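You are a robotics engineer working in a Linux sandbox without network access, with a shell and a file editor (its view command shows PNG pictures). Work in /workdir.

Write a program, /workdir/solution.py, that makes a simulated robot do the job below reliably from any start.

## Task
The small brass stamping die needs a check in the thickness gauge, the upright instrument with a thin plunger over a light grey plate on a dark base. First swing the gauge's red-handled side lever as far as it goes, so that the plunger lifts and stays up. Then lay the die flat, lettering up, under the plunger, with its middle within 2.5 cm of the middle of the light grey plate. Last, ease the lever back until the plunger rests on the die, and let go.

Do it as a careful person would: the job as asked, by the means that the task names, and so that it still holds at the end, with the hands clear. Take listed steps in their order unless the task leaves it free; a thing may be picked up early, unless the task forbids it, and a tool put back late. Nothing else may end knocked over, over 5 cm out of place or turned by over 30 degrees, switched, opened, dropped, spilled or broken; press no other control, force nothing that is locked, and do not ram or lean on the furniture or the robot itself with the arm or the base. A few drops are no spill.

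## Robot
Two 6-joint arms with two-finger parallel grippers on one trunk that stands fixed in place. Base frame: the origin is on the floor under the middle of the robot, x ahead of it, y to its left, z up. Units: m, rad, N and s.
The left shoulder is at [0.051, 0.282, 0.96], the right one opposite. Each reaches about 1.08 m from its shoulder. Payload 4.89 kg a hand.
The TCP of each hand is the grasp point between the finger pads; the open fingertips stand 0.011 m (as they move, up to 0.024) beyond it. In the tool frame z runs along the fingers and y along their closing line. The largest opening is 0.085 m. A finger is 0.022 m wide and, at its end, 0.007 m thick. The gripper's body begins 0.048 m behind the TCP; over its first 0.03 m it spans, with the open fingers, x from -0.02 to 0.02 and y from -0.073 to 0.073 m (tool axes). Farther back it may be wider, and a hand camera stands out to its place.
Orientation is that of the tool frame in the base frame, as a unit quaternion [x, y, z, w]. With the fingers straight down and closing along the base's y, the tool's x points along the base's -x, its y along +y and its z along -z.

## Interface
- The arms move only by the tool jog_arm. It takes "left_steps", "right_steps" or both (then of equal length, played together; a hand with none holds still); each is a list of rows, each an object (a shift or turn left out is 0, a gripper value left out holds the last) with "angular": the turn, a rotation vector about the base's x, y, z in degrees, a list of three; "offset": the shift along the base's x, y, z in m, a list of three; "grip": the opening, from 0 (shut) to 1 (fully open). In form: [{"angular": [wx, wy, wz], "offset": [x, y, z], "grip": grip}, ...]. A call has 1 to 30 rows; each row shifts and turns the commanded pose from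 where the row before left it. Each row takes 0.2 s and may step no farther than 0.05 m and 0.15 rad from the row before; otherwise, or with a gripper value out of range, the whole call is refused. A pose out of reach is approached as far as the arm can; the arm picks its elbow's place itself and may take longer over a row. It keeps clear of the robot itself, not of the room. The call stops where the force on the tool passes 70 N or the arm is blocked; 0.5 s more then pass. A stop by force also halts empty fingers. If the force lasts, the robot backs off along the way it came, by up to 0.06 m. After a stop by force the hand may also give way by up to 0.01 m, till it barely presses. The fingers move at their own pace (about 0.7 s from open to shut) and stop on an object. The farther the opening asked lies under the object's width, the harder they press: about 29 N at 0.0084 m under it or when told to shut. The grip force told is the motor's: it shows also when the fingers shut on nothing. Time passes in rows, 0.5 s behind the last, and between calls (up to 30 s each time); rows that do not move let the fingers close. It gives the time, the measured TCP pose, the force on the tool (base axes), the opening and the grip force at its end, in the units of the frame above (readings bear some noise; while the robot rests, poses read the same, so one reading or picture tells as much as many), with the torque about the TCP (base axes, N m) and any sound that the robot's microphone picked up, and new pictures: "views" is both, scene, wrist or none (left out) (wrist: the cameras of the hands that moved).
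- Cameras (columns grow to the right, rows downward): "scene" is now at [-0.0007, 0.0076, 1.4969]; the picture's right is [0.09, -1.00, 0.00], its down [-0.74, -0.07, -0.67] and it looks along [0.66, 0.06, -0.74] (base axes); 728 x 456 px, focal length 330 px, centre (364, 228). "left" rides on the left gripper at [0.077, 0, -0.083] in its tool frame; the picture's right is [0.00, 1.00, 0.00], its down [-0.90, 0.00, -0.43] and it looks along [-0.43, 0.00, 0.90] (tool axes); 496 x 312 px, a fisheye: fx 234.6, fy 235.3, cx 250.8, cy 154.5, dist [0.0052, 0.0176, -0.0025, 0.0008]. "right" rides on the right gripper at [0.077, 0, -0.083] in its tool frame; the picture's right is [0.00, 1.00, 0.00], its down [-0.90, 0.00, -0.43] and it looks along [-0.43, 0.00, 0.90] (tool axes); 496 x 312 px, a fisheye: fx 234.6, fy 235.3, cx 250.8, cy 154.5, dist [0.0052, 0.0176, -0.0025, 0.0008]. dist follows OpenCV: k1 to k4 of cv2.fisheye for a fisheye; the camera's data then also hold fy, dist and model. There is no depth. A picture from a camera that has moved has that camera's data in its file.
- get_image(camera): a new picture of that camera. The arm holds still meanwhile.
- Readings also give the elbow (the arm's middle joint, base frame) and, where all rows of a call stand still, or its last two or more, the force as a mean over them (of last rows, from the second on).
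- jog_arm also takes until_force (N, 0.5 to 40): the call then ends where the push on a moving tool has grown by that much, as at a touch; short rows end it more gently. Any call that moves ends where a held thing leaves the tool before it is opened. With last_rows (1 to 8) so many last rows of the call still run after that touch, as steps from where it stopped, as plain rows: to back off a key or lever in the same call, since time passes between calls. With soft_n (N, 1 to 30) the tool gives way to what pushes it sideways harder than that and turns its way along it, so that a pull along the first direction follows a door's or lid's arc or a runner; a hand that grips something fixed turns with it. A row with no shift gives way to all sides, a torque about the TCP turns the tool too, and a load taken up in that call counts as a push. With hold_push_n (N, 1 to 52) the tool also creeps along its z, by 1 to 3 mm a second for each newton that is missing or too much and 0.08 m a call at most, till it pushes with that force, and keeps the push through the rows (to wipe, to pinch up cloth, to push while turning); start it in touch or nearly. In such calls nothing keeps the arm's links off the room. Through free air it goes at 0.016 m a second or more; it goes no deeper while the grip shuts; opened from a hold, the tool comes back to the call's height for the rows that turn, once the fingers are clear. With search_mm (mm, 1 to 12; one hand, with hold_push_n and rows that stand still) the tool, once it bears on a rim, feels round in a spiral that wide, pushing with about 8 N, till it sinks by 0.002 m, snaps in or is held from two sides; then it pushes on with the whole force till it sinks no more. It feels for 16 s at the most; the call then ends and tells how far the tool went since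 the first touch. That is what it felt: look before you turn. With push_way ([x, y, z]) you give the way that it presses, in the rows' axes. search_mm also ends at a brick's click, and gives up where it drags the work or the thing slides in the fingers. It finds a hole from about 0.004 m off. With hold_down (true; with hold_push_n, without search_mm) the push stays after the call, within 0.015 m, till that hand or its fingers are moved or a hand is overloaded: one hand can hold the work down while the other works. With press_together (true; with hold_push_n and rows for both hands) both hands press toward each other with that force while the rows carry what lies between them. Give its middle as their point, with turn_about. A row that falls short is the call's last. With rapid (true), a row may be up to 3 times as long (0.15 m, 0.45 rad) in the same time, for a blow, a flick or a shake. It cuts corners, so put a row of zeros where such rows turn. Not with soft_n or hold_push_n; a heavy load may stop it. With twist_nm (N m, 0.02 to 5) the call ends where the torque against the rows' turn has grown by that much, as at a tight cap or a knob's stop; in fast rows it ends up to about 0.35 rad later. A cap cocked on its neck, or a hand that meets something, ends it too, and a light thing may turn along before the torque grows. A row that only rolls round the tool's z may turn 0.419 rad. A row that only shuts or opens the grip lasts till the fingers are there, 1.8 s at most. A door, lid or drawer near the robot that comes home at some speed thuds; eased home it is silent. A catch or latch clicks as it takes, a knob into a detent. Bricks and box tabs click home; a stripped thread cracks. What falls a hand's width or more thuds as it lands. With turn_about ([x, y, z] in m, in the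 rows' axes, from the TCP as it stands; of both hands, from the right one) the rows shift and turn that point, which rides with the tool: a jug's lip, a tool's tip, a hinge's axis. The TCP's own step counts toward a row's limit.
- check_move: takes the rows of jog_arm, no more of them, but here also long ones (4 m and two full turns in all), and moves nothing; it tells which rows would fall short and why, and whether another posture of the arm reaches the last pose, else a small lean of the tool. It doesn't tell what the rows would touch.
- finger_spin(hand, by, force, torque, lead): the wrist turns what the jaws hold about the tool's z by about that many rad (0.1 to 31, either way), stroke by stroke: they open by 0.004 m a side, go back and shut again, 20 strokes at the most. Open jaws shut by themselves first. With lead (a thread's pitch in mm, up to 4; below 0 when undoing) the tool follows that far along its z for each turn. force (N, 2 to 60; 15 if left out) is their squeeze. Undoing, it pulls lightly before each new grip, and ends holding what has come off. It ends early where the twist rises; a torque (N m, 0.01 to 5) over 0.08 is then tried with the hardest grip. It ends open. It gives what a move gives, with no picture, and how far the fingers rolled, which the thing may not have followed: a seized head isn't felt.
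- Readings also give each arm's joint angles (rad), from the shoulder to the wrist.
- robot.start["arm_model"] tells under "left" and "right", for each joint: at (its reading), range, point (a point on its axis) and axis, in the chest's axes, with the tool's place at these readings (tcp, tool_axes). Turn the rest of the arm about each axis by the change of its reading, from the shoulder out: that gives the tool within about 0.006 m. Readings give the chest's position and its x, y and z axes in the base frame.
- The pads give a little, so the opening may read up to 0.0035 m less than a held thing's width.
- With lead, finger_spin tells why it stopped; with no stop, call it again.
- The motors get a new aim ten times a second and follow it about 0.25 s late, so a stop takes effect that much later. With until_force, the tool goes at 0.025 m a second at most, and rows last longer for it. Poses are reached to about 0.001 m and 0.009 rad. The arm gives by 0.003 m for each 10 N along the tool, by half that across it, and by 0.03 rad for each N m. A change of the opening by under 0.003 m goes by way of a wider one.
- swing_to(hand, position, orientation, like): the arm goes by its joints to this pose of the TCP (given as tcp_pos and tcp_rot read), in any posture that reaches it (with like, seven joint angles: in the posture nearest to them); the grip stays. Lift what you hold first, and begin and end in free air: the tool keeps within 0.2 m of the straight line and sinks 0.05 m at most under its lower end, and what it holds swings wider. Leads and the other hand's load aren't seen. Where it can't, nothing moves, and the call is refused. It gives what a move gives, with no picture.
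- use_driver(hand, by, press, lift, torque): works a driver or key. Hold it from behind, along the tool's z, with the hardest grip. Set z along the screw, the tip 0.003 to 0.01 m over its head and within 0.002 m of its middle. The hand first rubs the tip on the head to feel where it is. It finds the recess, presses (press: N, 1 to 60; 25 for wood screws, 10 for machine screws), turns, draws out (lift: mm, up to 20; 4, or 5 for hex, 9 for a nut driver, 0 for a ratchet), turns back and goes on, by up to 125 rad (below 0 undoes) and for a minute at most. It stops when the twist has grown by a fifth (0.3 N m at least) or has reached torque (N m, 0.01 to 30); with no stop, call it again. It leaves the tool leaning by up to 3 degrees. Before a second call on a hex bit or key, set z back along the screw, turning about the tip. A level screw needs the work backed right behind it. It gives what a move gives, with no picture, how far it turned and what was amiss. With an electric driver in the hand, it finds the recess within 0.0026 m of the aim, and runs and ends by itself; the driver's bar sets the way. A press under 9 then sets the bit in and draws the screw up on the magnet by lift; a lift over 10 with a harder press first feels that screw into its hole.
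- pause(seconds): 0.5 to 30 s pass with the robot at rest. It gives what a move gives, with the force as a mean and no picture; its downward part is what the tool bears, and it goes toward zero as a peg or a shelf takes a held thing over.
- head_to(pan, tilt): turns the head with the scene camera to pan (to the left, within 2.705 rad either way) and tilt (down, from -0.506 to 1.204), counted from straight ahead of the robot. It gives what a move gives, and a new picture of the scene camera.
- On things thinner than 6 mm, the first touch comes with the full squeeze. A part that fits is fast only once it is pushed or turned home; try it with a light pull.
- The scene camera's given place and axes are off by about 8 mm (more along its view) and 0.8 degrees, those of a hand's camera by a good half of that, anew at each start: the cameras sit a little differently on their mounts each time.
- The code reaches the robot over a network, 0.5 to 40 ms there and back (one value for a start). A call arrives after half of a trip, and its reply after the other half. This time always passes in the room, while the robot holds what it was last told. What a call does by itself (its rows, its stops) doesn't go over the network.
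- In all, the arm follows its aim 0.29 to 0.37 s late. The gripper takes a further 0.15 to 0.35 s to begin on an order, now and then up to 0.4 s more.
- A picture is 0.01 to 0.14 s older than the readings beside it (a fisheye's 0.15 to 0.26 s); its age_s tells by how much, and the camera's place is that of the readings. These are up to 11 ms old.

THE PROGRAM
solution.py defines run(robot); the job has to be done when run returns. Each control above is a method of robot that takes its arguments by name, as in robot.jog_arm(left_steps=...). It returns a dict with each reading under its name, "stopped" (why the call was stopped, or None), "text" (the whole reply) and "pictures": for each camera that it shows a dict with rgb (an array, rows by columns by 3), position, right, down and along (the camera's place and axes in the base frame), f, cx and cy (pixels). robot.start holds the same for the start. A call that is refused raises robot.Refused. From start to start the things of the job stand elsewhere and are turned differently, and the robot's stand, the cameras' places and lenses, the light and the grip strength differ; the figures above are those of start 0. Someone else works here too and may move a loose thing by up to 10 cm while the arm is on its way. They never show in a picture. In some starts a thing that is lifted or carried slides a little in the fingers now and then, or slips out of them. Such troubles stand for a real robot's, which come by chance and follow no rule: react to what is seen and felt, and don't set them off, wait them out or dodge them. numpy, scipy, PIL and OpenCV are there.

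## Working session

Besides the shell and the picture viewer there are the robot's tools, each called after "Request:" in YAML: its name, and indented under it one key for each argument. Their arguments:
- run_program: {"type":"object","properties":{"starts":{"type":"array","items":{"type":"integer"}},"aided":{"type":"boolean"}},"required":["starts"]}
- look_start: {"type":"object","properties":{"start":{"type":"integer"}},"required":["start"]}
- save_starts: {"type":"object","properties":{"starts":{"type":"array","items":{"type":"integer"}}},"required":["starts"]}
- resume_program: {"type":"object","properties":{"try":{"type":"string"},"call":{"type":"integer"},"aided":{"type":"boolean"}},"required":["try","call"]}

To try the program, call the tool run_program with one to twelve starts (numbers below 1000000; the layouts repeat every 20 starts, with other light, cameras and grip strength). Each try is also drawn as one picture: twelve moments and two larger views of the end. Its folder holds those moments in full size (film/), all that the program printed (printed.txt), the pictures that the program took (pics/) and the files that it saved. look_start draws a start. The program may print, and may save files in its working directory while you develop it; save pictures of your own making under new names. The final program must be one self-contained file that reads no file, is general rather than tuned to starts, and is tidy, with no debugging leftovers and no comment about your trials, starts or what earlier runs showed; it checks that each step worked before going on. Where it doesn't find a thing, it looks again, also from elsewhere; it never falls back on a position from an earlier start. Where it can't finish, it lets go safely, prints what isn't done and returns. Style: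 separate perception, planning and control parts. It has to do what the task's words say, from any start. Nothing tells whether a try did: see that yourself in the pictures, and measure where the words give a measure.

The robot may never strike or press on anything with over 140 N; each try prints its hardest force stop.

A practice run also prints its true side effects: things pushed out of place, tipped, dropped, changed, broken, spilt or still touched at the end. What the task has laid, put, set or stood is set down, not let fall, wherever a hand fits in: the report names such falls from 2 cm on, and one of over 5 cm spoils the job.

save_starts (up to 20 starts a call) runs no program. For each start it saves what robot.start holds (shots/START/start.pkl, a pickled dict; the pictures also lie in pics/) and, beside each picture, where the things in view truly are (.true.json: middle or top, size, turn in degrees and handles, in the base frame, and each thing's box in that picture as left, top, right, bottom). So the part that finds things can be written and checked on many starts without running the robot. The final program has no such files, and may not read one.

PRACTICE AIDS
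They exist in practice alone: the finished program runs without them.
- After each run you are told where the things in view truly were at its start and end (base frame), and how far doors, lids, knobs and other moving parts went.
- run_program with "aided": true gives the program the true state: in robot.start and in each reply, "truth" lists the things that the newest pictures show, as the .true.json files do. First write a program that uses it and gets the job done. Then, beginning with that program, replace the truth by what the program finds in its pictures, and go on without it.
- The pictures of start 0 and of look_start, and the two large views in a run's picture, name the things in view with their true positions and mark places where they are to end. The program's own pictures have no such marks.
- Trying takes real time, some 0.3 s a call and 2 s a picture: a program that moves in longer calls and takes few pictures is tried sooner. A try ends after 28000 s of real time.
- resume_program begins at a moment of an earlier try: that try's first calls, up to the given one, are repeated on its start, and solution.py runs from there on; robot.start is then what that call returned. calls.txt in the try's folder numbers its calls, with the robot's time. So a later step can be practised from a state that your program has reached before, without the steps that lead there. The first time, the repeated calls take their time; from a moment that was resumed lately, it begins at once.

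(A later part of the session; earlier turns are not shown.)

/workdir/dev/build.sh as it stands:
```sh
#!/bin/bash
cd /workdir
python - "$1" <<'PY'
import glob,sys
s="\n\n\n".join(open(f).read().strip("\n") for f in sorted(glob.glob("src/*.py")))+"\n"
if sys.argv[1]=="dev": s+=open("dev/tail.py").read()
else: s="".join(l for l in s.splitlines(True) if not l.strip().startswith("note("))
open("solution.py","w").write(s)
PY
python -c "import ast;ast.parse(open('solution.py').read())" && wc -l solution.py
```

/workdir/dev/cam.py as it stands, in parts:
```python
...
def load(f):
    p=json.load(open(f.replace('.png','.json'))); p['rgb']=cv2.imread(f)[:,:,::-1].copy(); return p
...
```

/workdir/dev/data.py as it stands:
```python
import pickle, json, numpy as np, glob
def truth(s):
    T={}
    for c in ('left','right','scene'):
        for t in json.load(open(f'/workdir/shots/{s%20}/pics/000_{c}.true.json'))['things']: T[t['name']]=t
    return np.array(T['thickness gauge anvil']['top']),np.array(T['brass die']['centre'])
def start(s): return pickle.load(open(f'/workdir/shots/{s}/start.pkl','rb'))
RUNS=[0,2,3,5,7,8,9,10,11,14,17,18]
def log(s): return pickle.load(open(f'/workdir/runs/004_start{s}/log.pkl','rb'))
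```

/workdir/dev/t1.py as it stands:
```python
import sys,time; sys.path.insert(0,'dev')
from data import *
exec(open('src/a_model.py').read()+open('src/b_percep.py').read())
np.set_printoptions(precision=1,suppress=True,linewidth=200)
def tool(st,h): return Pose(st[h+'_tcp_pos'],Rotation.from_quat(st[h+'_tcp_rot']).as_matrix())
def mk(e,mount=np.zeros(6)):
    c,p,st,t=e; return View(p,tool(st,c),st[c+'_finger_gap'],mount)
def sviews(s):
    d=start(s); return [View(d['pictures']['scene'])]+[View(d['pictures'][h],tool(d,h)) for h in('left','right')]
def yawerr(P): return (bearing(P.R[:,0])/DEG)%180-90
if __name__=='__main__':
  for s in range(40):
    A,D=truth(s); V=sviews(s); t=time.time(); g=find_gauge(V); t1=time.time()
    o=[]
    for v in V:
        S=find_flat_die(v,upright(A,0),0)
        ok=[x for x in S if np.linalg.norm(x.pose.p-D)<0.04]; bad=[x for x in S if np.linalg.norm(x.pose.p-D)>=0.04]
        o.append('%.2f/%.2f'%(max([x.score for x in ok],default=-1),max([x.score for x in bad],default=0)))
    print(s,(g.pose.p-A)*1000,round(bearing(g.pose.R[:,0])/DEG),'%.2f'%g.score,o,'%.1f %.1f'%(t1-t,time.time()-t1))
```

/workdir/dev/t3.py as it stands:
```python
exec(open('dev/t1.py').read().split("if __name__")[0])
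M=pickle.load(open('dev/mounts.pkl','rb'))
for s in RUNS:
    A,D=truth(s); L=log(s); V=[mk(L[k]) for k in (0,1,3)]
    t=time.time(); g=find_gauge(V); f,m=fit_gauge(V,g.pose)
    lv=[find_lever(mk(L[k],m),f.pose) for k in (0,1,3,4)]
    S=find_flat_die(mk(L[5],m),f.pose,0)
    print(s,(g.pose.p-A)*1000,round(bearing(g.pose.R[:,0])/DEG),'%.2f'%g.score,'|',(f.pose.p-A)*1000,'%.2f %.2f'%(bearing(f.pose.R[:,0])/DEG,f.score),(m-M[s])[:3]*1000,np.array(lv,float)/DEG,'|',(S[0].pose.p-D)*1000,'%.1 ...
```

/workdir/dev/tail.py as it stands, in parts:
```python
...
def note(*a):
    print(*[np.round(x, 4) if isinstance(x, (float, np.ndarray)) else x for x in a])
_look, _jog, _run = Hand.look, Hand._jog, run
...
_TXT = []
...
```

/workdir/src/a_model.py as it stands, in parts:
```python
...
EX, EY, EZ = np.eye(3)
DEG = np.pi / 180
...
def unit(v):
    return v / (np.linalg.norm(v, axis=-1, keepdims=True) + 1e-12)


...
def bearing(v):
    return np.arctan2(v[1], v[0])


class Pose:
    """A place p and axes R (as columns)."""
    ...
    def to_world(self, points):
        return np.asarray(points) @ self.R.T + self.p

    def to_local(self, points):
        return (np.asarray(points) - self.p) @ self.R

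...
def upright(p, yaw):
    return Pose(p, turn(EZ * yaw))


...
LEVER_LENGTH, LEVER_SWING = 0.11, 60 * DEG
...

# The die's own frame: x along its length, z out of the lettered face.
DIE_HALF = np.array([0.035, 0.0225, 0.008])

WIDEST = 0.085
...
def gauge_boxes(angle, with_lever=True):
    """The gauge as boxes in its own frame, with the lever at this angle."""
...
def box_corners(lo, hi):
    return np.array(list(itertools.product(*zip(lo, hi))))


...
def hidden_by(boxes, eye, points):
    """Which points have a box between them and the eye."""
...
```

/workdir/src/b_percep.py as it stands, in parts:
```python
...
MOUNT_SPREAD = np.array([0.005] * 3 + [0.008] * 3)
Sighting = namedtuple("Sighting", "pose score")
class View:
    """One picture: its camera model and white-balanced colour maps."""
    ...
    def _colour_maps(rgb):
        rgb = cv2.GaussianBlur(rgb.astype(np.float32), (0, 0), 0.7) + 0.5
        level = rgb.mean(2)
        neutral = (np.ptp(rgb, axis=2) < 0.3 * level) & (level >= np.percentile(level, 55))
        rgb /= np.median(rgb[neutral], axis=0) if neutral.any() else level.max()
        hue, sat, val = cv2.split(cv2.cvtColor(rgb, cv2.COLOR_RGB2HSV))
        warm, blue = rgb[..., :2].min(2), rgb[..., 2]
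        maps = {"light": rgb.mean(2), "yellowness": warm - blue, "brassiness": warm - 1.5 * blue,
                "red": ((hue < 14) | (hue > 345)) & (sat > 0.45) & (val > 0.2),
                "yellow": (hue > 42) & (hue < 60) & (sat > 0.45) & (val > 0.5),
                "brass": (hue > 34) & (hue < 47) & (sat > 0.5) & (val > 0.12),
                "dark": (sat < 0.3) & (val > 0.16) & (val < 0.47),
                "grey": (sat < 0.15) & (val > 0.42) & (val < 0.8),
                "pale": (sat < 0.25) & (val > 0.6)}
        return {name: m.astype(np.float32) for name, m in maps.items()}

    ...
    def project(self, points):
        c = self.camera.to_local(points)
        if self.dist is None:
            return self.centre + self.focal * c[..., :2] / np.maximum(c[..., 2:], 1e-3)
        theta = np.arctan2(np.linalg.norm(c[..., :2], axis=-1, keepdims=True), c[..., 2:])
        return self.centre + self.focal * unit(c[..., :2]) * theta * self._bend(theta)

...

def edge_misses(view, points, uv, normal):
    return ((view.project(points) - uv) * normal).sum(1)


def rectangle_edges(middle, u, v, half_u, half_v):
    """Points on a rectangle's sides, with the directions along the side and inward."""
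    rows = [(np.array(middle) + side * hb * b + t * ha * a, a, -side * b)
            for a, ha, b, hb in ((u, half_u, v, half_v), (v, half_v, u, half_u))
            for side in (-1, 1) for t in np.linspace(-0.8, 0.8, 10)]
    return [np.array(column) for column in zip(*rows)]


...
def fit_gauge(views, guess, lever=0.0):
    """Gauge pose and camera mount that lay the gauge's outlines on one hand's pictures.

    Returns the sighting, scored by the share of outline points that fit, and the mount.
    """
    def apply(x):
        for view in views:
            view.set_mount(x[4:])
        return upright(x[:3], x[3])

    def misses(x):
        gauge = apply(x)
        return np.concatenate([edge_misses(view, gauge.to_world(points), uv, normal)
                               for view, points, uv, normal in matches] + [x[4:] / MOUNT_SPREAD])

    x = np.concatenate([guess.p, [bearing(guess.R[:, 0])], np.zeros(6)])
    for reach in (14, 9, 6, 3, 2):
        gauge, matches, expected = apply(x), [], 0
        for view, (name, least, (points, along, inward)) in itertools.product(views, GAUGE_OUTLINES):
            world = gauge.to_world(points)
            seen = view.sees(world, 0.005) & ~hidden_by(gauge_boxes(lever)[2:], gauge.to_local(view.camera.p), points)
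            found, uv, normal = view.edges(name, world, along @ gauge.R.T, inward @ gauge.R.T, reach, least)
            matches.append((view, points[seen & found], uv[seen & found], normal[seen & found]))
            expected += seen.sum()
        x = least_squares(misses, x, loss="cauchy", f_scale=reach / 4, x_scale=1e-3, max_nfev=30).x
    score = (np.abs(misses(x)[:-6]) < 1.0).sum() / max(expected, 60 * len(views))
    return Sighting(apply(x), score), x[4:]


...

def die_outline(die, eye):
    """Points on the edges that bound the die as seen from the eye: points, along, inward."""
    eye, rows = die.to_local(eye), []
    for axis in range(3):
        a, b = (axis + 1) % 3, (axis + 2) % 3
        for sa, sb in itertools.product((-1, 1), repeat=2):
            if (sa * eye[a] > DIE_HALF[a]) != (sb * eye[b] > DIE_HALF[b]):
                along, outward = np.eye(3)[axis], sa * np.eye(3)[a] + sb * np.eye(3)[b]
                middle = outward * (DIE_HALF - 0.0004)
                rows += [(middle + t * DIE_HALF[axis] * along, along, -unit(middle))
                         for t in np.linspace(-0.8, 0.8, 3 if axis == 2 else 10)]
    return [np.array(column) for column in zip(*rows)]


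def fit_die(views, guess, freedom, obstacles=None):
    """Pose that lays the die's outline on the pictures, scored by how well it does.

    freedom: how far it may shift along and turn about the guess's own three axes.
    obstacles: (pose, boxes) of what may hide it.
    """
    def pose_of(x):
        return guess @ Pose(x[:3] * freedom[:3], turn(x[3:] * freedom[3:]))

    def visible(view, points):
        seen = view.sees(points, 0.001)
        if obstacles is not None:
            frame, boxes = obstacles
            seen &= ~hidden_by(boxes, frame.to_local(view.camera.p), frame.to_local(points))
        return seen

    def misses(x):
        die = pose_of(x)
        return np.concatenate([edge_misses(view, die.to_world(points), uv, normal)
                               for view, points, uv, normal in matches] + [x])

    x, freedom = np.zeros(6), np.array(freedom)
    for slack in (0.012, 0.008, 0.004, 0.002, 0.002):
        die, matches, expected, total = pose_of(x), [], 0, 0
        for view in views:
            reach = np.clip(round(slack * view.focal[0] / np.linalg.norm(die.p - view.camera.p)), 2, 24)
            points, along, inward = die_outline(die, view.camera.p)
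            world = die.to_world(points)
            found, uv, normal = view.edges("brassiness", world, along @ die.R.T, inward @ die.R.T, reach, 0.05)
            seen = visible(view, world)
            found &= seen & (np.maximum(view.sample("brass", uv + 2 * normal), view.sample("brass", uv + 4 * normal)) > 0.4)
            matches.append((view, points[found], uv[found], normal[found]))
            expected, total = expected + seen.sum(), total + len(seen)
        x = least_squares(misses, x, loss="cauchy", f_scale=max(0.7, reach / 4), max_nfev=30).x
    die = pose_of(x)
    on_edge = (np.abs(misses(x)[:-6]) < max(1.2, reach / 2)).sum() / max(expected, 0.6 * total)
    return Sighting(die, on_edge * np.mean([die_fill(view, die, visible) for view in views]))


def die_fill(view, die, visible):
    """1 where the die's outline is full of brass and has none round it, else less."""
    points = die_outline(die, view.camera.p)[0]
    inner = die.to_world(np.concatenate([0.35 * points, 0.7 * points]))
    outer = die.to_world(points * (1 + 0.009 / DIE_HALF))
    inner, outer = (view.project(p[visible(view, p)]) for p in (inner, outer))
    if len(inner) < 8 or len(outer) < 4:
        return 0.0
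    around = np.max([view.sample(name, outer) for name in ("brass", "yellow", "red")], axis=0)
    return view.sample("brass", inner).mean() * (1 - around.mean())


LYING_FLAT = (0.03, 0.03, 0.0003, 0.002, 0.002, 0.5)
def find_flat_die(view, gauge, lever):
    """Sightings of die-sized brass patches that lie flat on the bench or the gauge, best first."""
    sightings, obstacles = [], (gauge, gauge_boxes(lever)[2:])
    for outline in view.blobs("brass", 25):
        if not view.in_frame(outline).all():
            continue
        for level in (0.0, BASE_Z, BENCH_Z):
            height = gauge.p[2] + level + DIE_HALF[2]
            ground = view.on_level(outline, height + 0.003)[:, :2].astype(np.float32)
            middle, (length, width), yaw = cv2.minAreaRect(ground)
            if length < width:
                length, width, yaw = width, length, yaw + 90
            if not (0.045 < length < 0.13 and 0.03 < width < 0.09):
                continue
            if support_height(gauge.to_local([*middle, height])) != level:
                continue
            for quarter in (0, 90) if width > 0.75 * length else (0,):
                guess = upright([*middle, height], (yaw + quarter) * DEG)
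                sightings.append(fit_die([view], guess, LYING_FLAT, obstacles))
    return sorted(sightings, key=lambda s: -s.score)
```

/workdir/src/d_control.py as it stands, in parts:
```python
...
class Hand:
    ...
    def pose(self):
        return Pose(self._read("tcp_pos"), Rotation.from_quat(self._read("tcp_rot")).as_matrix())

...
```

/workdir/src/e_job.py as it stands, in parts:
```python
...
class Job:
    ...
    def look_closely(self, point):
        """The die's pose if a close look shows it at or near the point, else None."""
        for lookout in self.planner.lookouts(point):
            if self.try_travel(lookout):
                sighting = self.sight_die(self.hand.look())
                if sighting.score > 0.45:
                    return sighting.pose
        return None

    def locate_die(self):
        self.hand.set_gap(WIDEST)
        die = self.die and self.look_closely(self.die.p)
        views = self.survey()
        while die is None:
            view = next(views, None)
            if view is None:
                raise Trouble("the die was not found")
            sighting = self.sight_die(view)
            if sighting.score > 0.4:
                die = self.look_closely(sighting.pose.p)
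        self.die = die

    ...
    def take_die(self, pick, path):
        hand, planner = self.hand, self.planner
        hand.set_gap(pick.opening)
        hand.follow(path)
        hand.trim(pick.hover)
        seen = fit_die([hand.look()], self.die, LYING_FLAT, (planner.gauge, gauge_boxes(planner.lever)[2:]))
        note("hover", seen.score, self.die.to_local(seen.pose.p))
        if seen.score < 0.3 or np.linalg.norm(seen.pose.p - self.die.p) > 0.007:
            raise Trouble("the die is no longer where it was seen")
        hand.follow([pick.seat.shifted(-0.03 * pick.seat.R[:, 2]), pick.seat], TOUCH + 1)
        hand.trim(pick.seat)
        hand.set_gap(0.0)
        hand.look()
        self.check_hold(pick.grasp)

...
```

View /workdir/dev/a.png

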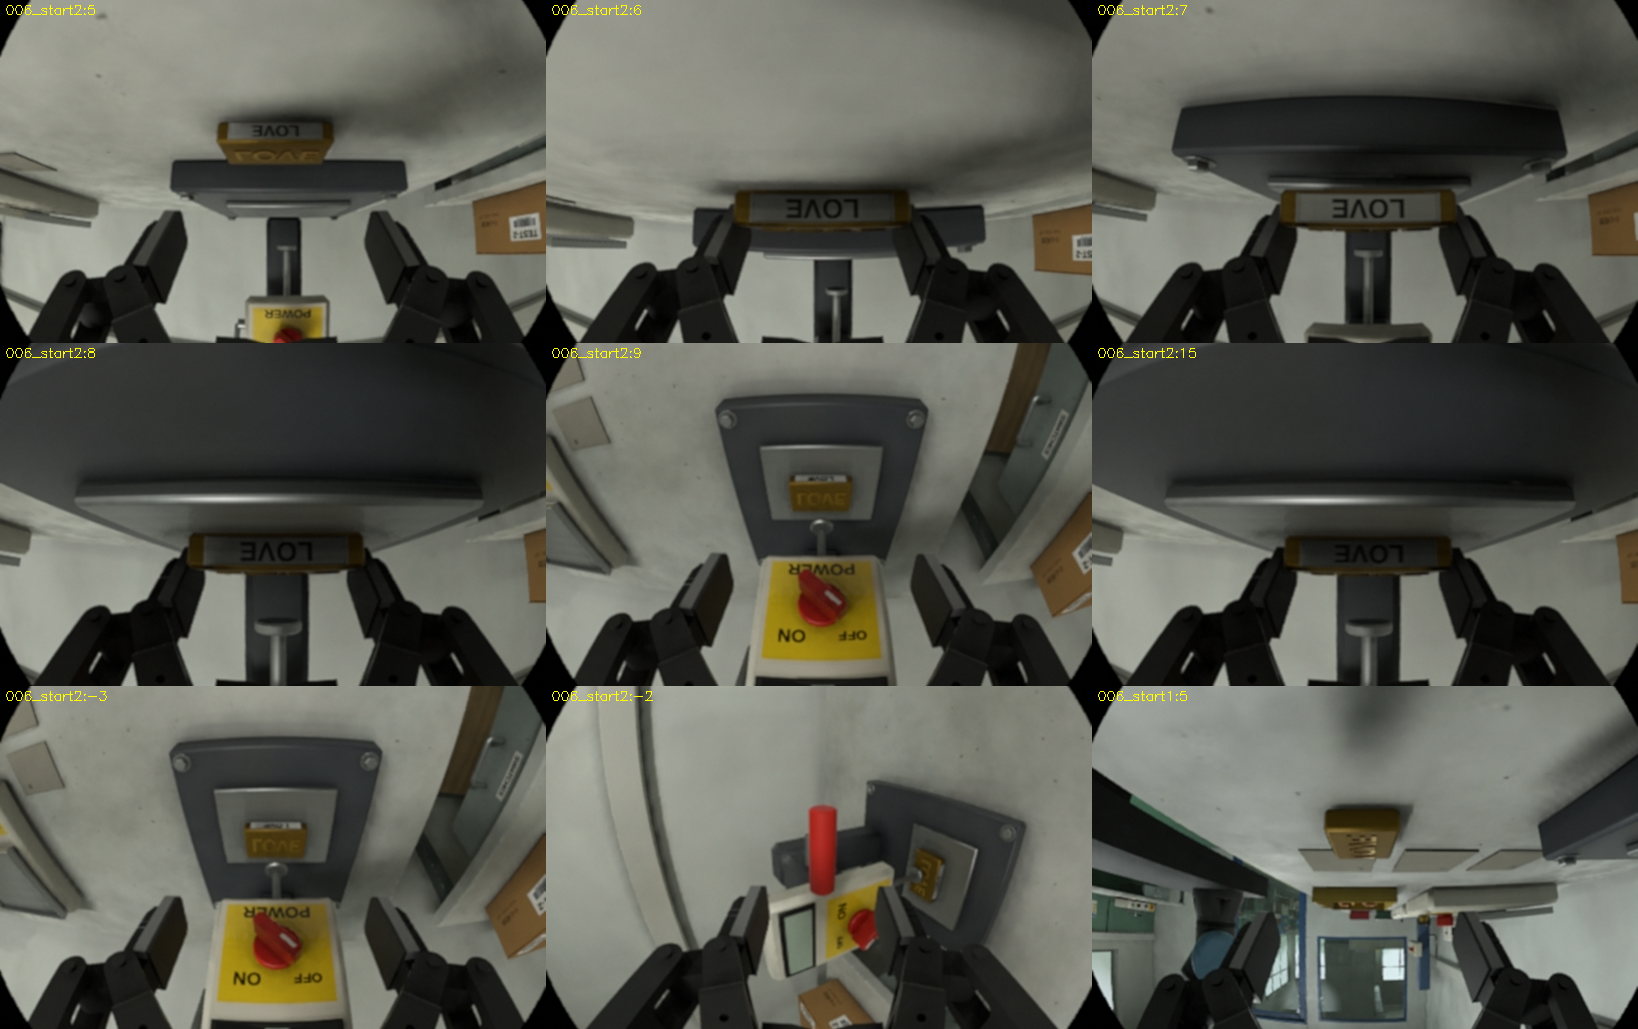

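```bash
cd /workdir; cat > dev/lib.py <<'EOF'
import sys,time,glob; sys.path.insert(0,'dev')
from data import *
exec(''.join(open(f).read()+'\n' for f in sorted(glob.glob('src/*.py'))))
np.set_printoptions(precision=1,suppress=True,linewidth=200)
def tool(st,h): return Pose(st[h+'_tcp_pos'],Rotation.from_quat(st[h+'_tcp_rot']).as_matrix())
def mk(e,mount=None):
    c,p,st=e[:3]; return View(p,tool(st,c),st[c+'_finger_gap'],(e[4] if len(e)>4 else np.zeros(6)) if mount is None else mount)
def sviews(s):
    d=start(s); return [View(d['pictures']['scene'])]+[View(d['pictures'][h],tool(d,h)) for h in('left','right')]
def yawerr(P): return (bearing(P.R[:,0])/DEG)%180-90
def runlog(r):
    L,g=pickle.load(open(f'runs/{r}/log.pkl','rb')); return L,(Pose(*g) if g else None)
def tdie(e):
    t=[t for t in (e[3] or []) if t['name']=='brass die']
    return upright(t[0]['centre'],t[0]['yaw']*DEG) if t else None
def crop(e,v,centre,poses,half=(60,40),k=5):
    im=e[1]['rgb'][...,::-1]; im=cv2.copyMakeBorder(im,200,200,200,200,0)
    c=np.clip(v.project(centre).astype(int),0,v.size); x0,y0=c[0]-half[0],c[1]-half[1]
    im=cv2.resize(im[y0+200:y0+200+2*half[1],x0+200:x0+200+2*half[0]],None,fx=k,fy=k,interpolation=cv2.INTER_CUBIC)
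    im=np.clip(im*1.5,0,255).astype(np.uint8)
    for pts,col in poses:
        for q in v.project(pts): cv2.circle(im,tuple(((q-[x0,y0]+0.5)*k-0.5).astype(int)),2,col,-1)
    return im
def sheet(ims,cols):
    ims=list(ims)
    while len(ims)%cols: ims.append(0*ims[0])
    cv2.imwrite('dev/a.png',np.vstack([np.hstack(ims[i:i+cols]) for i in range(0,len(ims),cols)]))
EOF
cat > dev/t6.py <<'EOF'
exec(open('dev/lib.py').read())
ims=[]
for r,i,half,k in (('006_start2',5,(66,33),6),('006_start2',6,(99,49),4),('006_start2',9,(44,22),9),('006_start1',5,(66,33),6),('006_start2',10,(66,33),6),('006_start1',4,(66,33),6)):
    L,g=runlog(r); e=L[i]; v=mk(e); D=tdie(e)
    im=crop(e,v,D.p,[(D.to_world(box_corners(-DIE_HALF,DIE_HALF)),(0,0,255))],half,k)
    ims.append(cv2.resize(im,(792,396)))
sheet(ims,2)
L,g=runlog('006_start1'); e=L[5]; v=mk(e); D=tdie(e)
rgb = cv2.GaussianBlur(e[1]['rgb'].astype(np.float32), (0, 0), 0.7) + 0.5
level = rgb.mean(2); neutral = (np.ptp(rgb, axis=2) < 0.3 * level) & (level >= np.percentile(level, 55)); rgb/=np.median(rgb[neutral],axis=0)
hsv=cv2.cvtColor(rgb,cv2.COLOR_RGB2HSV); c=v.project(D.p).astype(int)
np.set_printoptions(precision=2)
for dy in range(-26,30,3): print(dy,hsv[c[1]+dy,c[0]-18],end=' ')
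EOF
python dev/t6.py
```

```text
-26 [44.8   0.31  0.23] -23 [41.56  0.82  0.25] -20 [41.76  0.83  0.28] -17 [41.96  0.84  0.3 ] -14 [42.02  0.82  0.31] -11 [42.71  0.85  0.32] -8 [39.52  0.68  0.66] -5 [38.33  0.55  0.84] -2 [37.44  0.5   0.64] 1 [37.25  0.48  0.66] 4 [38.22  0.47  0.65] 7 [37.63  0.46  0.65] 10 [37.09  0.45  0.65] 13 [35.66  0.44  0.66] 16 [36.67  0.44  0.66] 19 [37.01  0.31  0.69] 22 [40.41  0.11  0.79] 25 [40.99  0.09  0.79] 28 [35.6   0.09  0.8 ] 
```

View /workdir/dev/a.png

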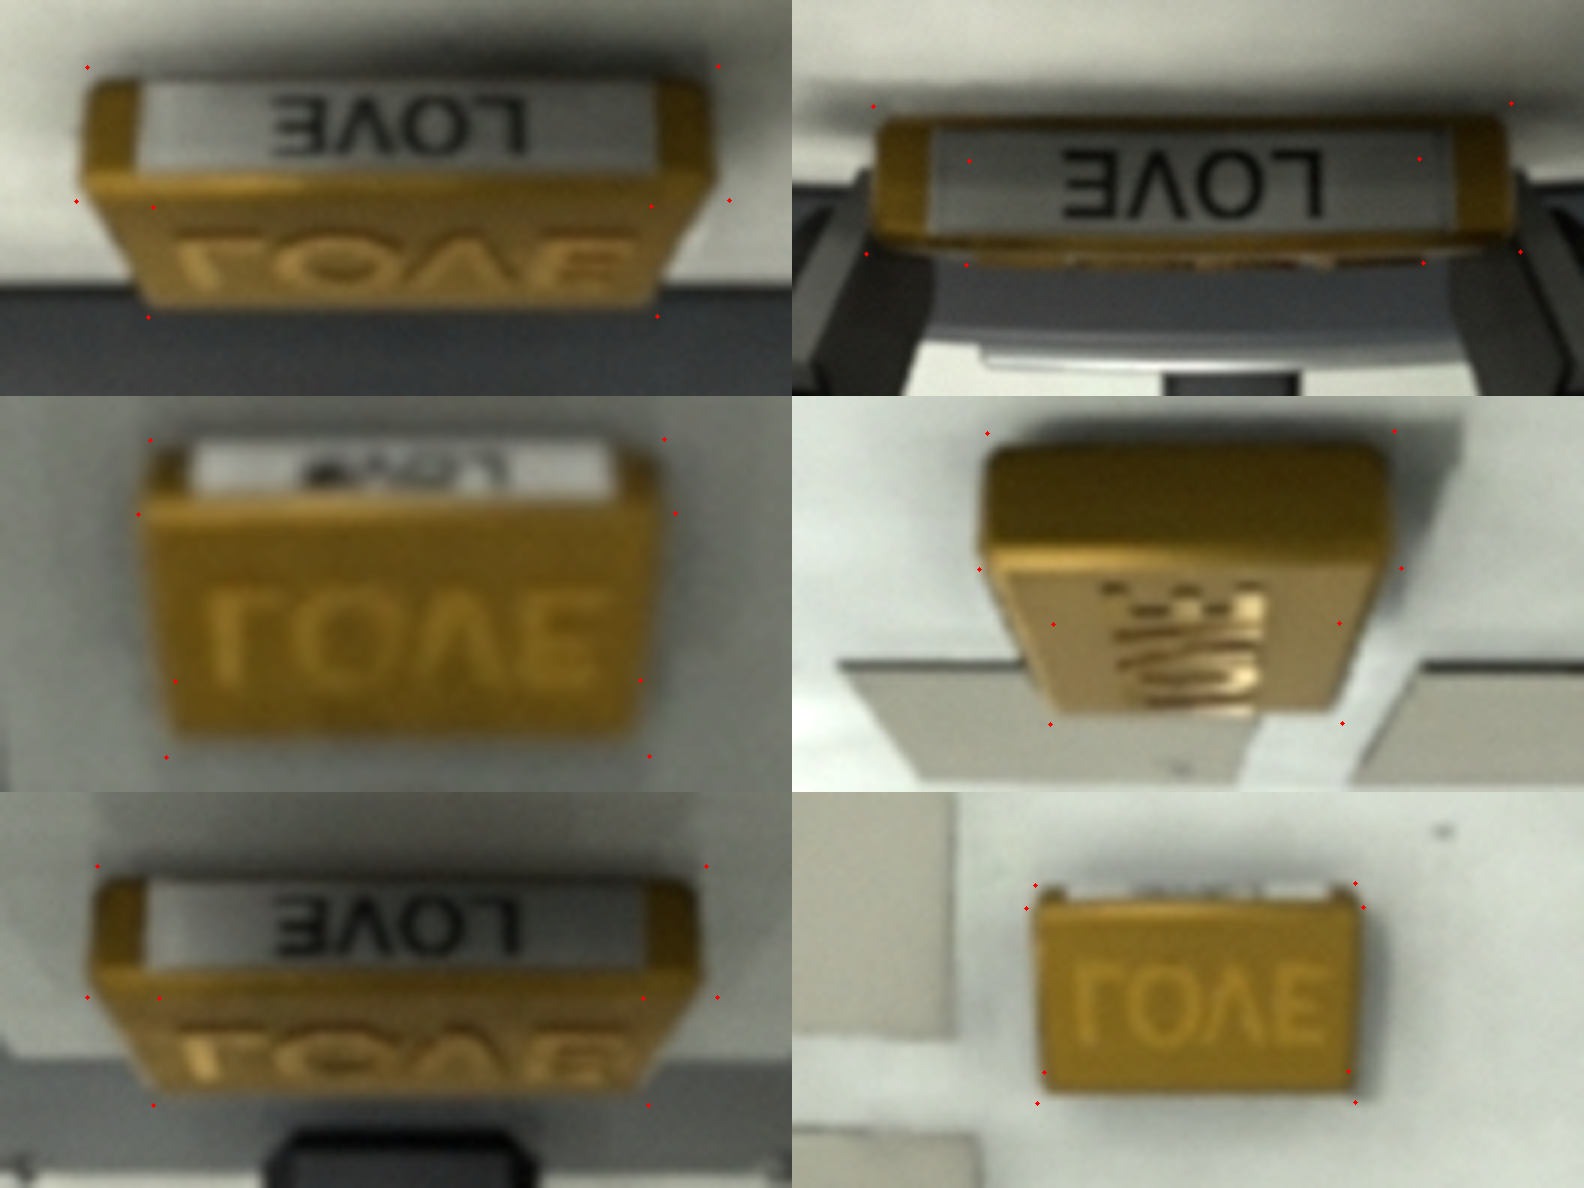

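```bash
cd /workdir; python - <<'EOF'
import re
s=open('src/a_model.py').read()
s=s.replace('''# The die's own frame: x along its length, z out of the lettered face.
DIE_HALF = np.array([0.035, 0.0225, 0.008])
''','''# The die's own frame: x along its length, y out of the labelled side, z out of the lettered face.
DIE_HALF = np.array([0.035, 0.0225, 0.008])
DIE_ROUNDING = 0.003
LABEL_HALF = np.array([0.028, 0.0225, 0.006])
''')
open('src/a_model.py','w').write(s)
s=open('src/b_percep.py').read()
a=s.index('def die_outline'); b=s.index('def fit_die')
s=s[:a]+'''def die_outline(die, eye):
    """Points on the rounded edges that bound the die as seen from the eye: points, along, inward."""
    eye, rows = die.to_local(eye), []
    for axis, signs in itertools.product(range(3), itertools.product((-1, 1), repeat=2)):
        along, outward = np.eye(3)[axis], np.insert(signs, axis, 0)
        core = outward * (DIE_HALF - DIE_ROUNDING)
        if np.sum((eye - core) * outward > 0) == 1:
            normal = unit(np.cross(along, eye - core))
            normal *= np.sign(normal @ outward)
            rows += [(core + DIE_ROUNDING * normal + t * (DIE_HALF[axis] - DIE_ROUNDING) * along, along, -normal)
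                     for t in np.linspace(-0.88, 0.88, 3 if axis == 2 else 10)]
    return [np.array(column) for column in zip(*rows)]


def off_label(die, eye, points):
    """Which points of the die are seen clear of its paper label."""
    eye = die.to_local(eye)
    label = np.array([(LABEL_HALF * (-1, 1, -1) - (0.002, 0, 0.003), LABEL_HALF + (0.002, 0.001, 0.002))])
    return ~hidden_by(label, eye, eye + 1.1 * (points - eye)) | (eye[1] < DIE_HALF[1])


def brass_outline(die, eye):
    """The bounds of the brass that shows: the die's outline, and its label's where that faces the eye."""
    outline = die_outline(die, eye)
    outline = [column[off_label(die, eye, outline[0])] for column in outline]
    if die.to_local(eye)[1] < 2 * DIE_HALF[1]:
        return outline
    points, along, inward = rectangle_edges(LABEL_HALF * EY, EX, EZ, LABEL_HALF[0], LABEL_HALF[2])
    toward_eye = die.to_local(eye)[2] * inward[:, 2] < 0
    keep = toward_eye | ((inward[:, 0] != 0) & (np.abs(points[:, 2]) < 0.001))
    return [np.concatenate([a, b[keep]]) for a, b in zip(outline, (points, along, -inward))]


'''+s[b:]
s=s.replace("points, along, inward = die_outline(die, view.camera.p)\n            world","points, along, inward = brass_outline(die, view.camera.p)\n            world")
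s=s.replace('''    inner = die.to_world(np.concatenate([0.35 * points, 0.7 * points]))
''','''    inner = np.concatenate([0.35 * points, 0.7 * points])
    inner = die.to_world(inner[off_label(die, view.camera.p, inner)])
''')
s=s.replace('''            for quarter in (0, 90) if width > 0.75 * length else (0,):''','''            for quarter in range(0, 360, 90 if width > 0.75 * length else 180):''')
s=s.replace('''(sat > 0.5) & (val > 0.12)''','''(sat > 0.38) & (val > 0.12)''')
open('src/b_percep.py','w').write(s)
EOF
cat > dev/t7.py <<'EOF'
exec(open('dev/lib.py').read())
for rr in (0.002,0.003,0.004):
  DIE_ROUNDING=rr; print('r',rr); E=[]
  for s in RUNS:
    A,D=truth(s); L=log(s); M=pickle.load(open('dev/mounts.pkl','rb'))
    S=find_flat_die(mk(L[5],M[s]),upright(A,0),0)
    E.append([*((S[0].pose.p-tdie(L[5]).p)*1000),yawerr(S[0].pose),bearing(S[0].pose.R[:,1])/DEG%360,S[0].score*100,S[1].score*100])
  print(np.mean(E,0),np.std(E,0),np.min(E,0))
  for r,ix in (('006_start2',(4,5,9,10,16)),('006_start1',(4,5))):
    L,g=runlog(r)
    for i in ix:
        D=tdie(L[i]); out=[]
        for y in (0,np.pi):
            f=fit_die([mk(L[i])],(D@upright((0.003,0.003,0),y)),LYING_FLAT,(g,gauge_boxes(LEVER_SWING)[2:]))
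            out.append('%s %.1f %.2f'%((f.pose.p-D.p)*1000,yawerr(f.pose),f.score))
        print(r,i,out)
EOF
python dev/t7.py
```

```text
r 0.002
[ -0.7  -0.1  -0.6  -0.1 179.9  90.4  77.7] [1.2 0.5 1.7 0.3 0.3 3.2 1.8] [ -2.   -0.8  -6.3  -0.6 179.4  82.6  73.9]
006_start2 4 ['[ 2.4 -0.6 -0.1] -0.5 0.78', '[-1.1 -0.5 -0.2] -0.4 0.92']
006_start2 5 ['[ 2.  -0.7 -2.1] -0.4 0.55', '[ 2.2 -0.8 -2. ] -0.5 1.00']
006_start2 9 ['[ 9.2 -1.2 -0.1] -1.4 0.56', '[ 3.  -0.9 -5.3] -0.5 0.98']
006_start2 10 ['[ 2.5 -0.9 -2.1] -0.5 0.55', '[ 2.2 -0.9 -2. ] -0.3 1.00']
006_start2 16 ['[ 8.9 -0.8 -0.1] -1.8 0.59', '[ 2.4 -0.5 -5.1] -1.5 0.98']
006_start1 4 ['[ 2.6  0.3 -0. ] -0.3 0.78', '[-1.2  0.4 -0.1] -0.2 0.92']
006_start1 5 ['[-0.9 -1.7 -0.5] -0.4 0.87', '[-0.9 -1.7 -0.5] -0.4 0.87']
r 0.003
[ -0.6  -0.1  -0.1  -0.2 194.8  91.2  79.8] [ 0.8  0.5  0.   0.4 49.4  2.7  2.8] [ -1.8  -0.8  -0.1  -1.4 179.6  83.   77.9]
006_start2 4 ['[ 1.9 -0.5 -0.1] -0.3 0.78', '[-1.  -0.5 -0.1] -0.4 0.92']
006_start2 5 ['[ 0.5 -0.7 -1.4] -0.3 0.55', '[ 0.5 -0.7 -1.3] -0.5 1.00']
006_start2 9 ['[ 8.9 -0.7 -0.1] -0.5 0.58', '[ 2.  -0.9 -4. ] -0.6 1.00']
006_start2 10 ['[ 0.7 -0.9 -1.4] -0.2 0.55', '[ 0.7 -0.9 -1.3] -0.2 1.00']
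006_start2 16 ['[ 8.4 -0.6 -0. ] -1.4 0.64', '[ 1.4 -0.5 -3.8] -1.5 1.00']
006_start1 4 ['[ 1.9  0.4 -0.1] -0.1 0.78', '[-1.1  0.4 -0.1] -0.2 0.92']
006_start1 5 ['[-0.8  0.  -0. ] -0.3 0.89', '[-0.8  0.  -0. ] -0.3 0.89']
r 0.004
[ -0.4  -0.1  -0.   -0.1 149.9  92.5  81.6] [ 0.8  0.5  0.   0.2 67.   2.9  6. ] [-1.7 -0.8 -0.1 -0.5  0.  85.1 73.2]
006_start2 4 ['[ 1.6 -0.5 -0.1] -0.3 0.78', '[-0.9 -0.6 -0.1] -0.4 0.92']
006_start2 5 ['[-0.8 -0.7 -0.6] -0.4 0.55', '[-0.8 -0.7 -0.6] -0.5 1.00']
006_start2 9 ['[ 8.3 -1.  -0. ] -1.1 0.64', '[-0.9 -0.9 -0.2] -0.6 1.00']
006_start2 10 ['[-0.5 -0.9 -0.7] -0.2 0.55', '[-0.6 -0.9 -0.8] -0.2 1.00']
006_start2 16 ['[ 7.9 -0.7 -0. ] -1.7 0.68', '[-1.6 -0.5 -0.1] -1.4 1.00']
006_start1 4 ['[-0.2  0.4 -0.1] -0.0 0.78', '[-0.9  0.4 -0. ] -0.3 0.92']
006_start1 5 ['[-0.8  1.6  0.4] -0.2 0.89', '[-0.8  1.6  0.4] -0.2 0.89']
```

```bash
cd /workdir; python - <<'EOF'
s=open('src/a_model.py').read()
s=s.replace("DIE_ROUNDING = 0.003\n","DIE_ROUNDING = 0.0036\n")
open('src/a_model.py','w').write(s)
s=open('src/b_percep.py').read()
s=s.replace('''def edge_misses(view, points, uv, normal):
    return ((view.project(points) - uv) * normal).sum(1)
''','''def edge_misses(pose, matches):
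    """In pixels, how far model edge points of a thing at this pose lie from the edges found for them."""
    return np.concatenate([((view.project(pose.to_world(points)) - uv) * normal).sum(1)
                           for view, points, uv, normal in matches])


def softened(misses, scale):
    """Misses shrunk so that a few far ones do not pull a least-squares fit."""
    return scale * np.sign(misses) * np.sqrt(np.log1p((misses / scale) ** 2))
''')
s=s.replace('''    def misses(x):
        gauge = apply(x)
        return np.concatenate([edge_misses(view, gauge.to_world(points), uv, normal)
                               for view, points, uv, normal in matches] + [x[4:] / MOUNT_SPREAD])
''','''    def cost(x):
        return np.concatenate([softened(edge_misses(apply(x), matches), reach / 4), x[4:] / MOUNT_SPREAD])
''')
s=s.replace('''least_squares(misses, x, loss="cauchy", f_scale=reach / 4, x_scale=1e-3, max_nfev=30).x
    score = (np.abs(misses(x)[:-6]) < 1.0).sum() / max(expected, 60 * len(views))
    return Sighting(apply(x), score), x[4:]''','''least_squares(cost, x, x_scale=1e-3, max_nfev=30).x
    gauge = apply(x)
    score = (np.abs(edge_misses(gauge, matches)) < 1.0).sum() / max(expected, 60 * len(views))
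    return Sighting(gauge, score), x[4:]''')
s=s.replace('''    def misses(x):
        die = pose_of(x)
        return np.concatenate([edge_misses(view, die.to_world(points), uv, normal)
                               for view, points, uv, normal in matches] + [x])
''','''    def cost(x):
        return np.concatenate([softened(edge_misses(pose_of(x), matches), max(0.7, reach / 4)), x])
''')
s=s.replace('''least_squares(misses, x, loss="cauchy", f_scale=max(0.7, reach / 4), max_nfev=30).x''','''least_squares(cost, x, max_nfev=30).x''')
s=s.replace("(np.abs(misses(x)[:-6]) < max(1.2, reach / 2))","(np.abs(edge_misses(die, matches)) < max(1.2, reach / 2))")
open('src/b_percep.py','w').write(s)
EOF
sed -i 's/for rr in (0.002,0.003,0.004)/for rr in (0.0036,)/' dev/t7.py; python dev/t7.py; sed -i "s/^exec(open('dev\/t1.py').*/exec(open('dev\/lib.py').read())/" dev/t3.py; python dev/t3.py; python dev/t1.py | cut -c1-110 | awk '{printf "%s | ", $0; if (NR%2==0) print ""}'; dev/build.sh dev
```

```text
r 0.0036
[ -0.6  -0.1  -0.   -0.2 194.8  92.   79.8] [ 0.7  0.5  0.   0.3 49.5  2.6  4.8] [ -1.7  -0.8  -0.1  -1.  179.5  84.3  72.6]
006_start2 4 ['[ 1.8 -0.5 -0.1] -0.1 0.78', '[-0.9 -0.6 -0.1] -0.4 0.92']
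006_start2 5 ['[-1.2 -0.7 -0.5] -0.3 0.55', '[-1.2 -0.7 -0.5] -0.5 1.00']
006_start2 9 ['[ 8.5 -1.  -0.1] -1.1 0.64', '[-1.  -0.9 -0.1] -0.6 1.00']
006_start2 10 ['[-1.1 -0.8 -0.5] 0.3 0.55', '[-1.1 -0.8 -0.5] -0.1 1.00']
006_start2 16 ['[ 8.1 -0.8 -0. ] -1.7 0.68', '[-1.6 -0.6 -0.1] -1.7 0.98']
006_start1 4 ['[ 1.7  0.4 -0.1] -0.1 0.78', '[-1.   0.4 -0. ] -0.2 0.92']
006_start1 5 ['[-0.8  0.7  0.1] -0.2 0.89', '[-0.8  0.7  0.1] -0.2 0.89']
0 [ 8.6  1.8 -6. ] 5 1.00 | [ 0.3 -1.   0.6] -0.09 1.00 [ 1. -0. -1.] [-0.1  0.1  0.  -0.5] | [-0.1 -1.   0.6] -0.3 ['0.92', '0.78'] 3.1
2 [ 7.8 -0.3 -7.5] 3 1.00 | [-0.  -0.8 -0.4] -0.27 0.99 [ 0.5 -0.2  0.6] [0.1 0.4 0.1 0. ] | [-0.5 -0.5 -0.4] -0.5 ['0.92', '0.80'] 3.0
3 [-4.9 -2.2  5.9] 2 1.00 | [0.6 0.4 0.1] -0.18 1.00 [-0.2 -0.5 -0.4] [ 0.   0.1  0.  -0.4] | [-0.8  0.7  0. ] -0.1 ['0.92', '0.78'] 3.4
5 [ 4.3  2.7 -2.8] 3 1.00 | [-0.6  0.4 -0.2] 0.01 1.00 [-0.4  0.5  0.6] [-0.1  0.1  0.  -0.2] | [-1.7  0.5 -0.2] -0.0 ['0.94', '0.78'] 3.3
7 [  7.1   1.6 -12.6] 4 1.00 | [-0.5 -0.6  0.1] -0.13 0.99 [0.3 0.3 0. ] [ 0.2  0.2  0.1 -0.4] | [ 0.6 -0.6  0. ] -1.1 ['0.98', '0.92', '0.00'] 3.1
8 [ 4.7  3.1 -9.5] 2 1.00 | [-0.3 -0.2 -0.6] -0.13 1.00 [-0.1  0.2  1.1] [0.  0.2 0.1 0. ] | [-1.  -0.1 -0.6] 0.0 ['0.92', '0.78', '0.24'] 3.3
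9 [ 6.3 -6.9 -2.1] 2 1.00 | [ 1.7  0.  -0.3] -0.10 0.99 [ 0.4 -1.4 -0.2] [0.  0.9 0.  0. ] | [ 0.8 -0.  -0.4] -0.6 ['0.92', '0.78'] 2.9
10 [  7.    9.3 -11.2] -1 0.95 | [ 0.5 -0.5 -0.8] -0.06 1.00 [ 0.3 -0.8  1.1] [-0.1  0.2  0.  -0.1] | [ 0.7 -0.2 -0.9] 0.2 ['0.98', '0.92', '0.05'] 3.7
11 [ 5.9 -1.7 -2.1] 2 1.00 | [ 0.  -0.3 -0. ] -0.13 1.00 [ 0.2 -0.   0. ] [ 0.1  0.1  0.1 -0.1] | [-0.8 -0.7 -0.1] -0.2 ['0.84', '0.73'] 2.6
14 [ 1.9 -2.3 -2.9] 2 1.00 | [-0.8  0.2  0.3] -0.07 1.00 [-0.2  0.8 -0.2] [-0.1  0.   0.1 -0.4] | [-1.6  0.6  0.3] -0.1 ['0.92', '0.78', '0.02'] 3.0
17 [  8.2   0.7 -11.2] 5 1.00 | [ 0.7 -0.  -0.3] -0.32 1.00 [ 0.1 -0.6  0.1] [0.  0.5 0.1 0.2] | [-0.2  0.4 -0.3] -0.1 ['0.94', '0.78', '0.01'] 3.1
18 [ 6.9 -5.5 -7.2] 5 1.00 | [ 0.3 -1.3 -0.3] -0.20 1.00 [ 1.1 -0.1  0.5] [0.  0.5 0.1 0.4] | [-0.6 -1.  -0.3] -0.2 ['0.92', '0.78', '0.01'] 3.1
0 [-12.9   2.3  10.2] 1 0.94 ['0.92/0.04', '1.00/0.08', '1.00/0.00'] 2.9 2.0 | 1 [-2.4  0.3  5.3] 0 0.97 ['0.87/0.04', '1.00/0.05', '0.98/0.01'] 2.7 2.3 | 
2 [ 15.4 -14.1  10.9] -2 0.86 ['0.94/0.04', '1.00/0.08', '0.87/0.04'] 2.6 1.9 | 3 [ 13.    1.4 -14.9] -1 0.99 ['0.90/0.02', '1.00/0.08', '1.00/0.46'] 2.9 4.0 | 
4 [-6.8 -8.4 12.4] 0 0.93 ['0.87/0.10', '0.91/0.08', '0.93/0.05'] 3.2 4.6 | 5 [ 4.9 -0.5 -0.2] 0 0.92 ['0.88/0.08', '0.96/0.08', '0.86/0.08'] 0.6 4.3 | 
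6 [-19.1   0.2  31.4] -4 0.92 ['0.91/0.03', '1.00/0.05', '0.98/0.03'] 3.5 2.3 | 7 [-8.5  0.8 -2.8] 3 0.92 ['-1.00/0.06', '0.82/0.18', '-1.00/0.05'] 2.8 2.3 | 
8 [ 4.2  5.4 -5.1] 0 0.99 ['0.96/0.12', '1.00/0.08', '1.00/0.40'] 2.8 3.0 | 9 [-23.7  -7.3  18.1] -1 0.90 ['0.88/0.04', '0.88/0.18', '0.95/0.04'] 2.2 3.8 | 
10 [ 11.1   9.2 -17.9] -3 0.98 ['0.94/0.01', '1.00/0.06', '0.94/0.04'] 2.6 3.2 | 11 [ 9.9  1.9 -9.4] 3 0.99 ['0.95/0.07', '0.87/0.06', '1.00/0.06'] 3.1 3.2 | 
12 [-19.7   4.5   2.4] 1 0.90 ['0.93/0.09', '1.00/0.05', '0.98/0.04'] 1.8 2.7 | 13 [ 7.9 -4.6 -7.8] -1 0.94 ['0.96/0.06', '0.92/0.07', '0.95/0.09'] 2.0 2.0 | 
14 [-13.   -2.2   8.1] 4 0.87 ['0.88/0.04', '0.85/0.02', '0.94/0.05'] 2.4 2.6 | 15 [-3.9 -7.1  3.5] 4 0.92 ['0.94/0.06', '1.00/0.05', '0.91/0.06'] 2.5 1.5 | 
16 [-8.6  8.4 14.9] -5 0.93 ['0.94/0.08', '1.00/0.09', '0.94/0.05'] 1.5 1.9 | 17 [ 19.6   8.  -20.9] 1 0.98 ['1.00/0.06', '0.98/0.05', '1.00/0.06'] 2.1 2.6 | 
18 [-8.1 -2.   6.9] 0 0.98 ['0.87/0.06', '1.00/0.08', '1.00/0.02'] 1.7 1.3 | 19 [ 10.5  -3.6 -23.6] 4 0.95 ['0.87/0.10', '1.00/0.04', '1.00/0.02'] 2.1 1.9 | 
20 [-19.8  -4.   11.8] 0 0.95 ['0.89/0.09', '0.98/0.08', '1.00/0.03'] 2.4 2.4 | 21 [  2.9   2.1 -13.2] 0 0.96 ['0.90/0.05', '1.00/0.06', '1.00/0.03'] 2.2 2.5 | 
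22 [ 22.1   3.5 -29.8] 3 0.95 ['0.85/0.05', '1.00/0.09', '0.84/0.05'] 1.9 2.8 | 23 [-0.2 -3.  -1. ] 0 0.98 ['0.91/0.08', '1.00/0.04', '1.00/0.31'] 2.8 3.7 | 
24 [-12.3  -5.8   8.7] -1 0.94 ['0.91/0.05', '0.88/0.11', '0.87/0.04'] 2.7 3.1 | 25 [ 45.   -2.6 -16.6] -2 0.92 ['0.90/0.09', '0.95/0.00', '0.94/0.05'] 1.5 1.7 | 
26 [ -7.6 -12.1   7.6] -4 0.98 ['0.94/0.04', '1.00/0.03', '1.00/0.03'] 2.1 1.8 | 27 [ -7.1  -1.2 -12.1] 5 0.95 ['0.94/0.04', '0.86/0.10', '-1.00/0.00'] 2.1 1.9 | 
28 [ -6.4   2.  -12. ] 1 1.00 ['0.94/0.05', '1.00/0.05', '0.98/0.02'] 3.0 1.9 | 29 [-14.2   1.    6.7] 1 0.97 ['0.94/0.06', '0.86/0.14', '0.72/0.02'] 1.8 2.3 | 
30 [-4.3  0.7 -8.9] 3 0.97 ['0.94/0.04', '1.00/0.05', '0.93/0.13'] 3.6 3.8 | 31 [  4.9  -1.6 -11.9] 3 0.93 ['0.95/0.12', '0.98/0.06', '1.00/0.02'] 3.0 2.8 | 
32 [-14.9  -7.8   3.8] 3 0.93 ['0.94/0.03', '1.00/0.06', '0.96/0.05'] 3.0 2.8 | 33 [-4.9 -3.4  3. ] 2 0.96 ['0.93/0.05', '0.98/0.03', '1.00/0.02'] 2.9 3.1 | 
34 [23.6 -2.7  0.4] -3 0.87 ['0.90/0.11', '1.00/0.11', '0.92/0.04'] 2.7 2.6 | 35 [-11.8  -1.9  14.9] 0 0.94 ['0.90/0.04', '1.00/0.06', '0.95/0.05'] 2.4 2.1 | 
36 [ 57.1   2.7 -45.4] 5 0.94 ['0.98/0.05', '0.90/0.15', '0.89/0.06'] 2.4 1.7 | 37 [ 10.    9.  -26.1] 5 0.96 ['0.94/0.05', '1.00/0.04', '1.00/0.05'] 3.1 2.3 | 
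38 [-16.7  -7.9  18.5] 1 0.91 ['0.92/0.06', '1.00/0.04', '0.92/0.05'] 3.6 3.1 | 39 [  8.3  -2.  -15.8] 2 0.92 ['0.84/0.10', '1.00/0.04', '1.00/0.05'] 3.3 3.1 | 
1066 solution.py
```

```bash
cd /workdir; sed -i 's/if sighting.score > 0.45:/if sighting.score > 0.6:/; s/if sighting.score > 0.4:/if sighting.score > 0.5:/; s/if seen.score < 0.3 or/if seen.score < 0.5 or/' src/e_job.py; python - <<'EOF'
s=open('/workdir/dev/tail.py').read()
s=s.replace('''    print(*[np.round(x, 4) if isinstance(x, (float, np.ndarray)) else x for x in a])''','''    _TXT.append("# " + " ".join(str(np.round(x, 4) if isinstance(x, (float, np.ndarray)) else x) for x in a))''')
open('/workdir/dev/tail.py','w').write(s)
EOF
dev/build.sh dev
```

```text
1066 solution.py
```

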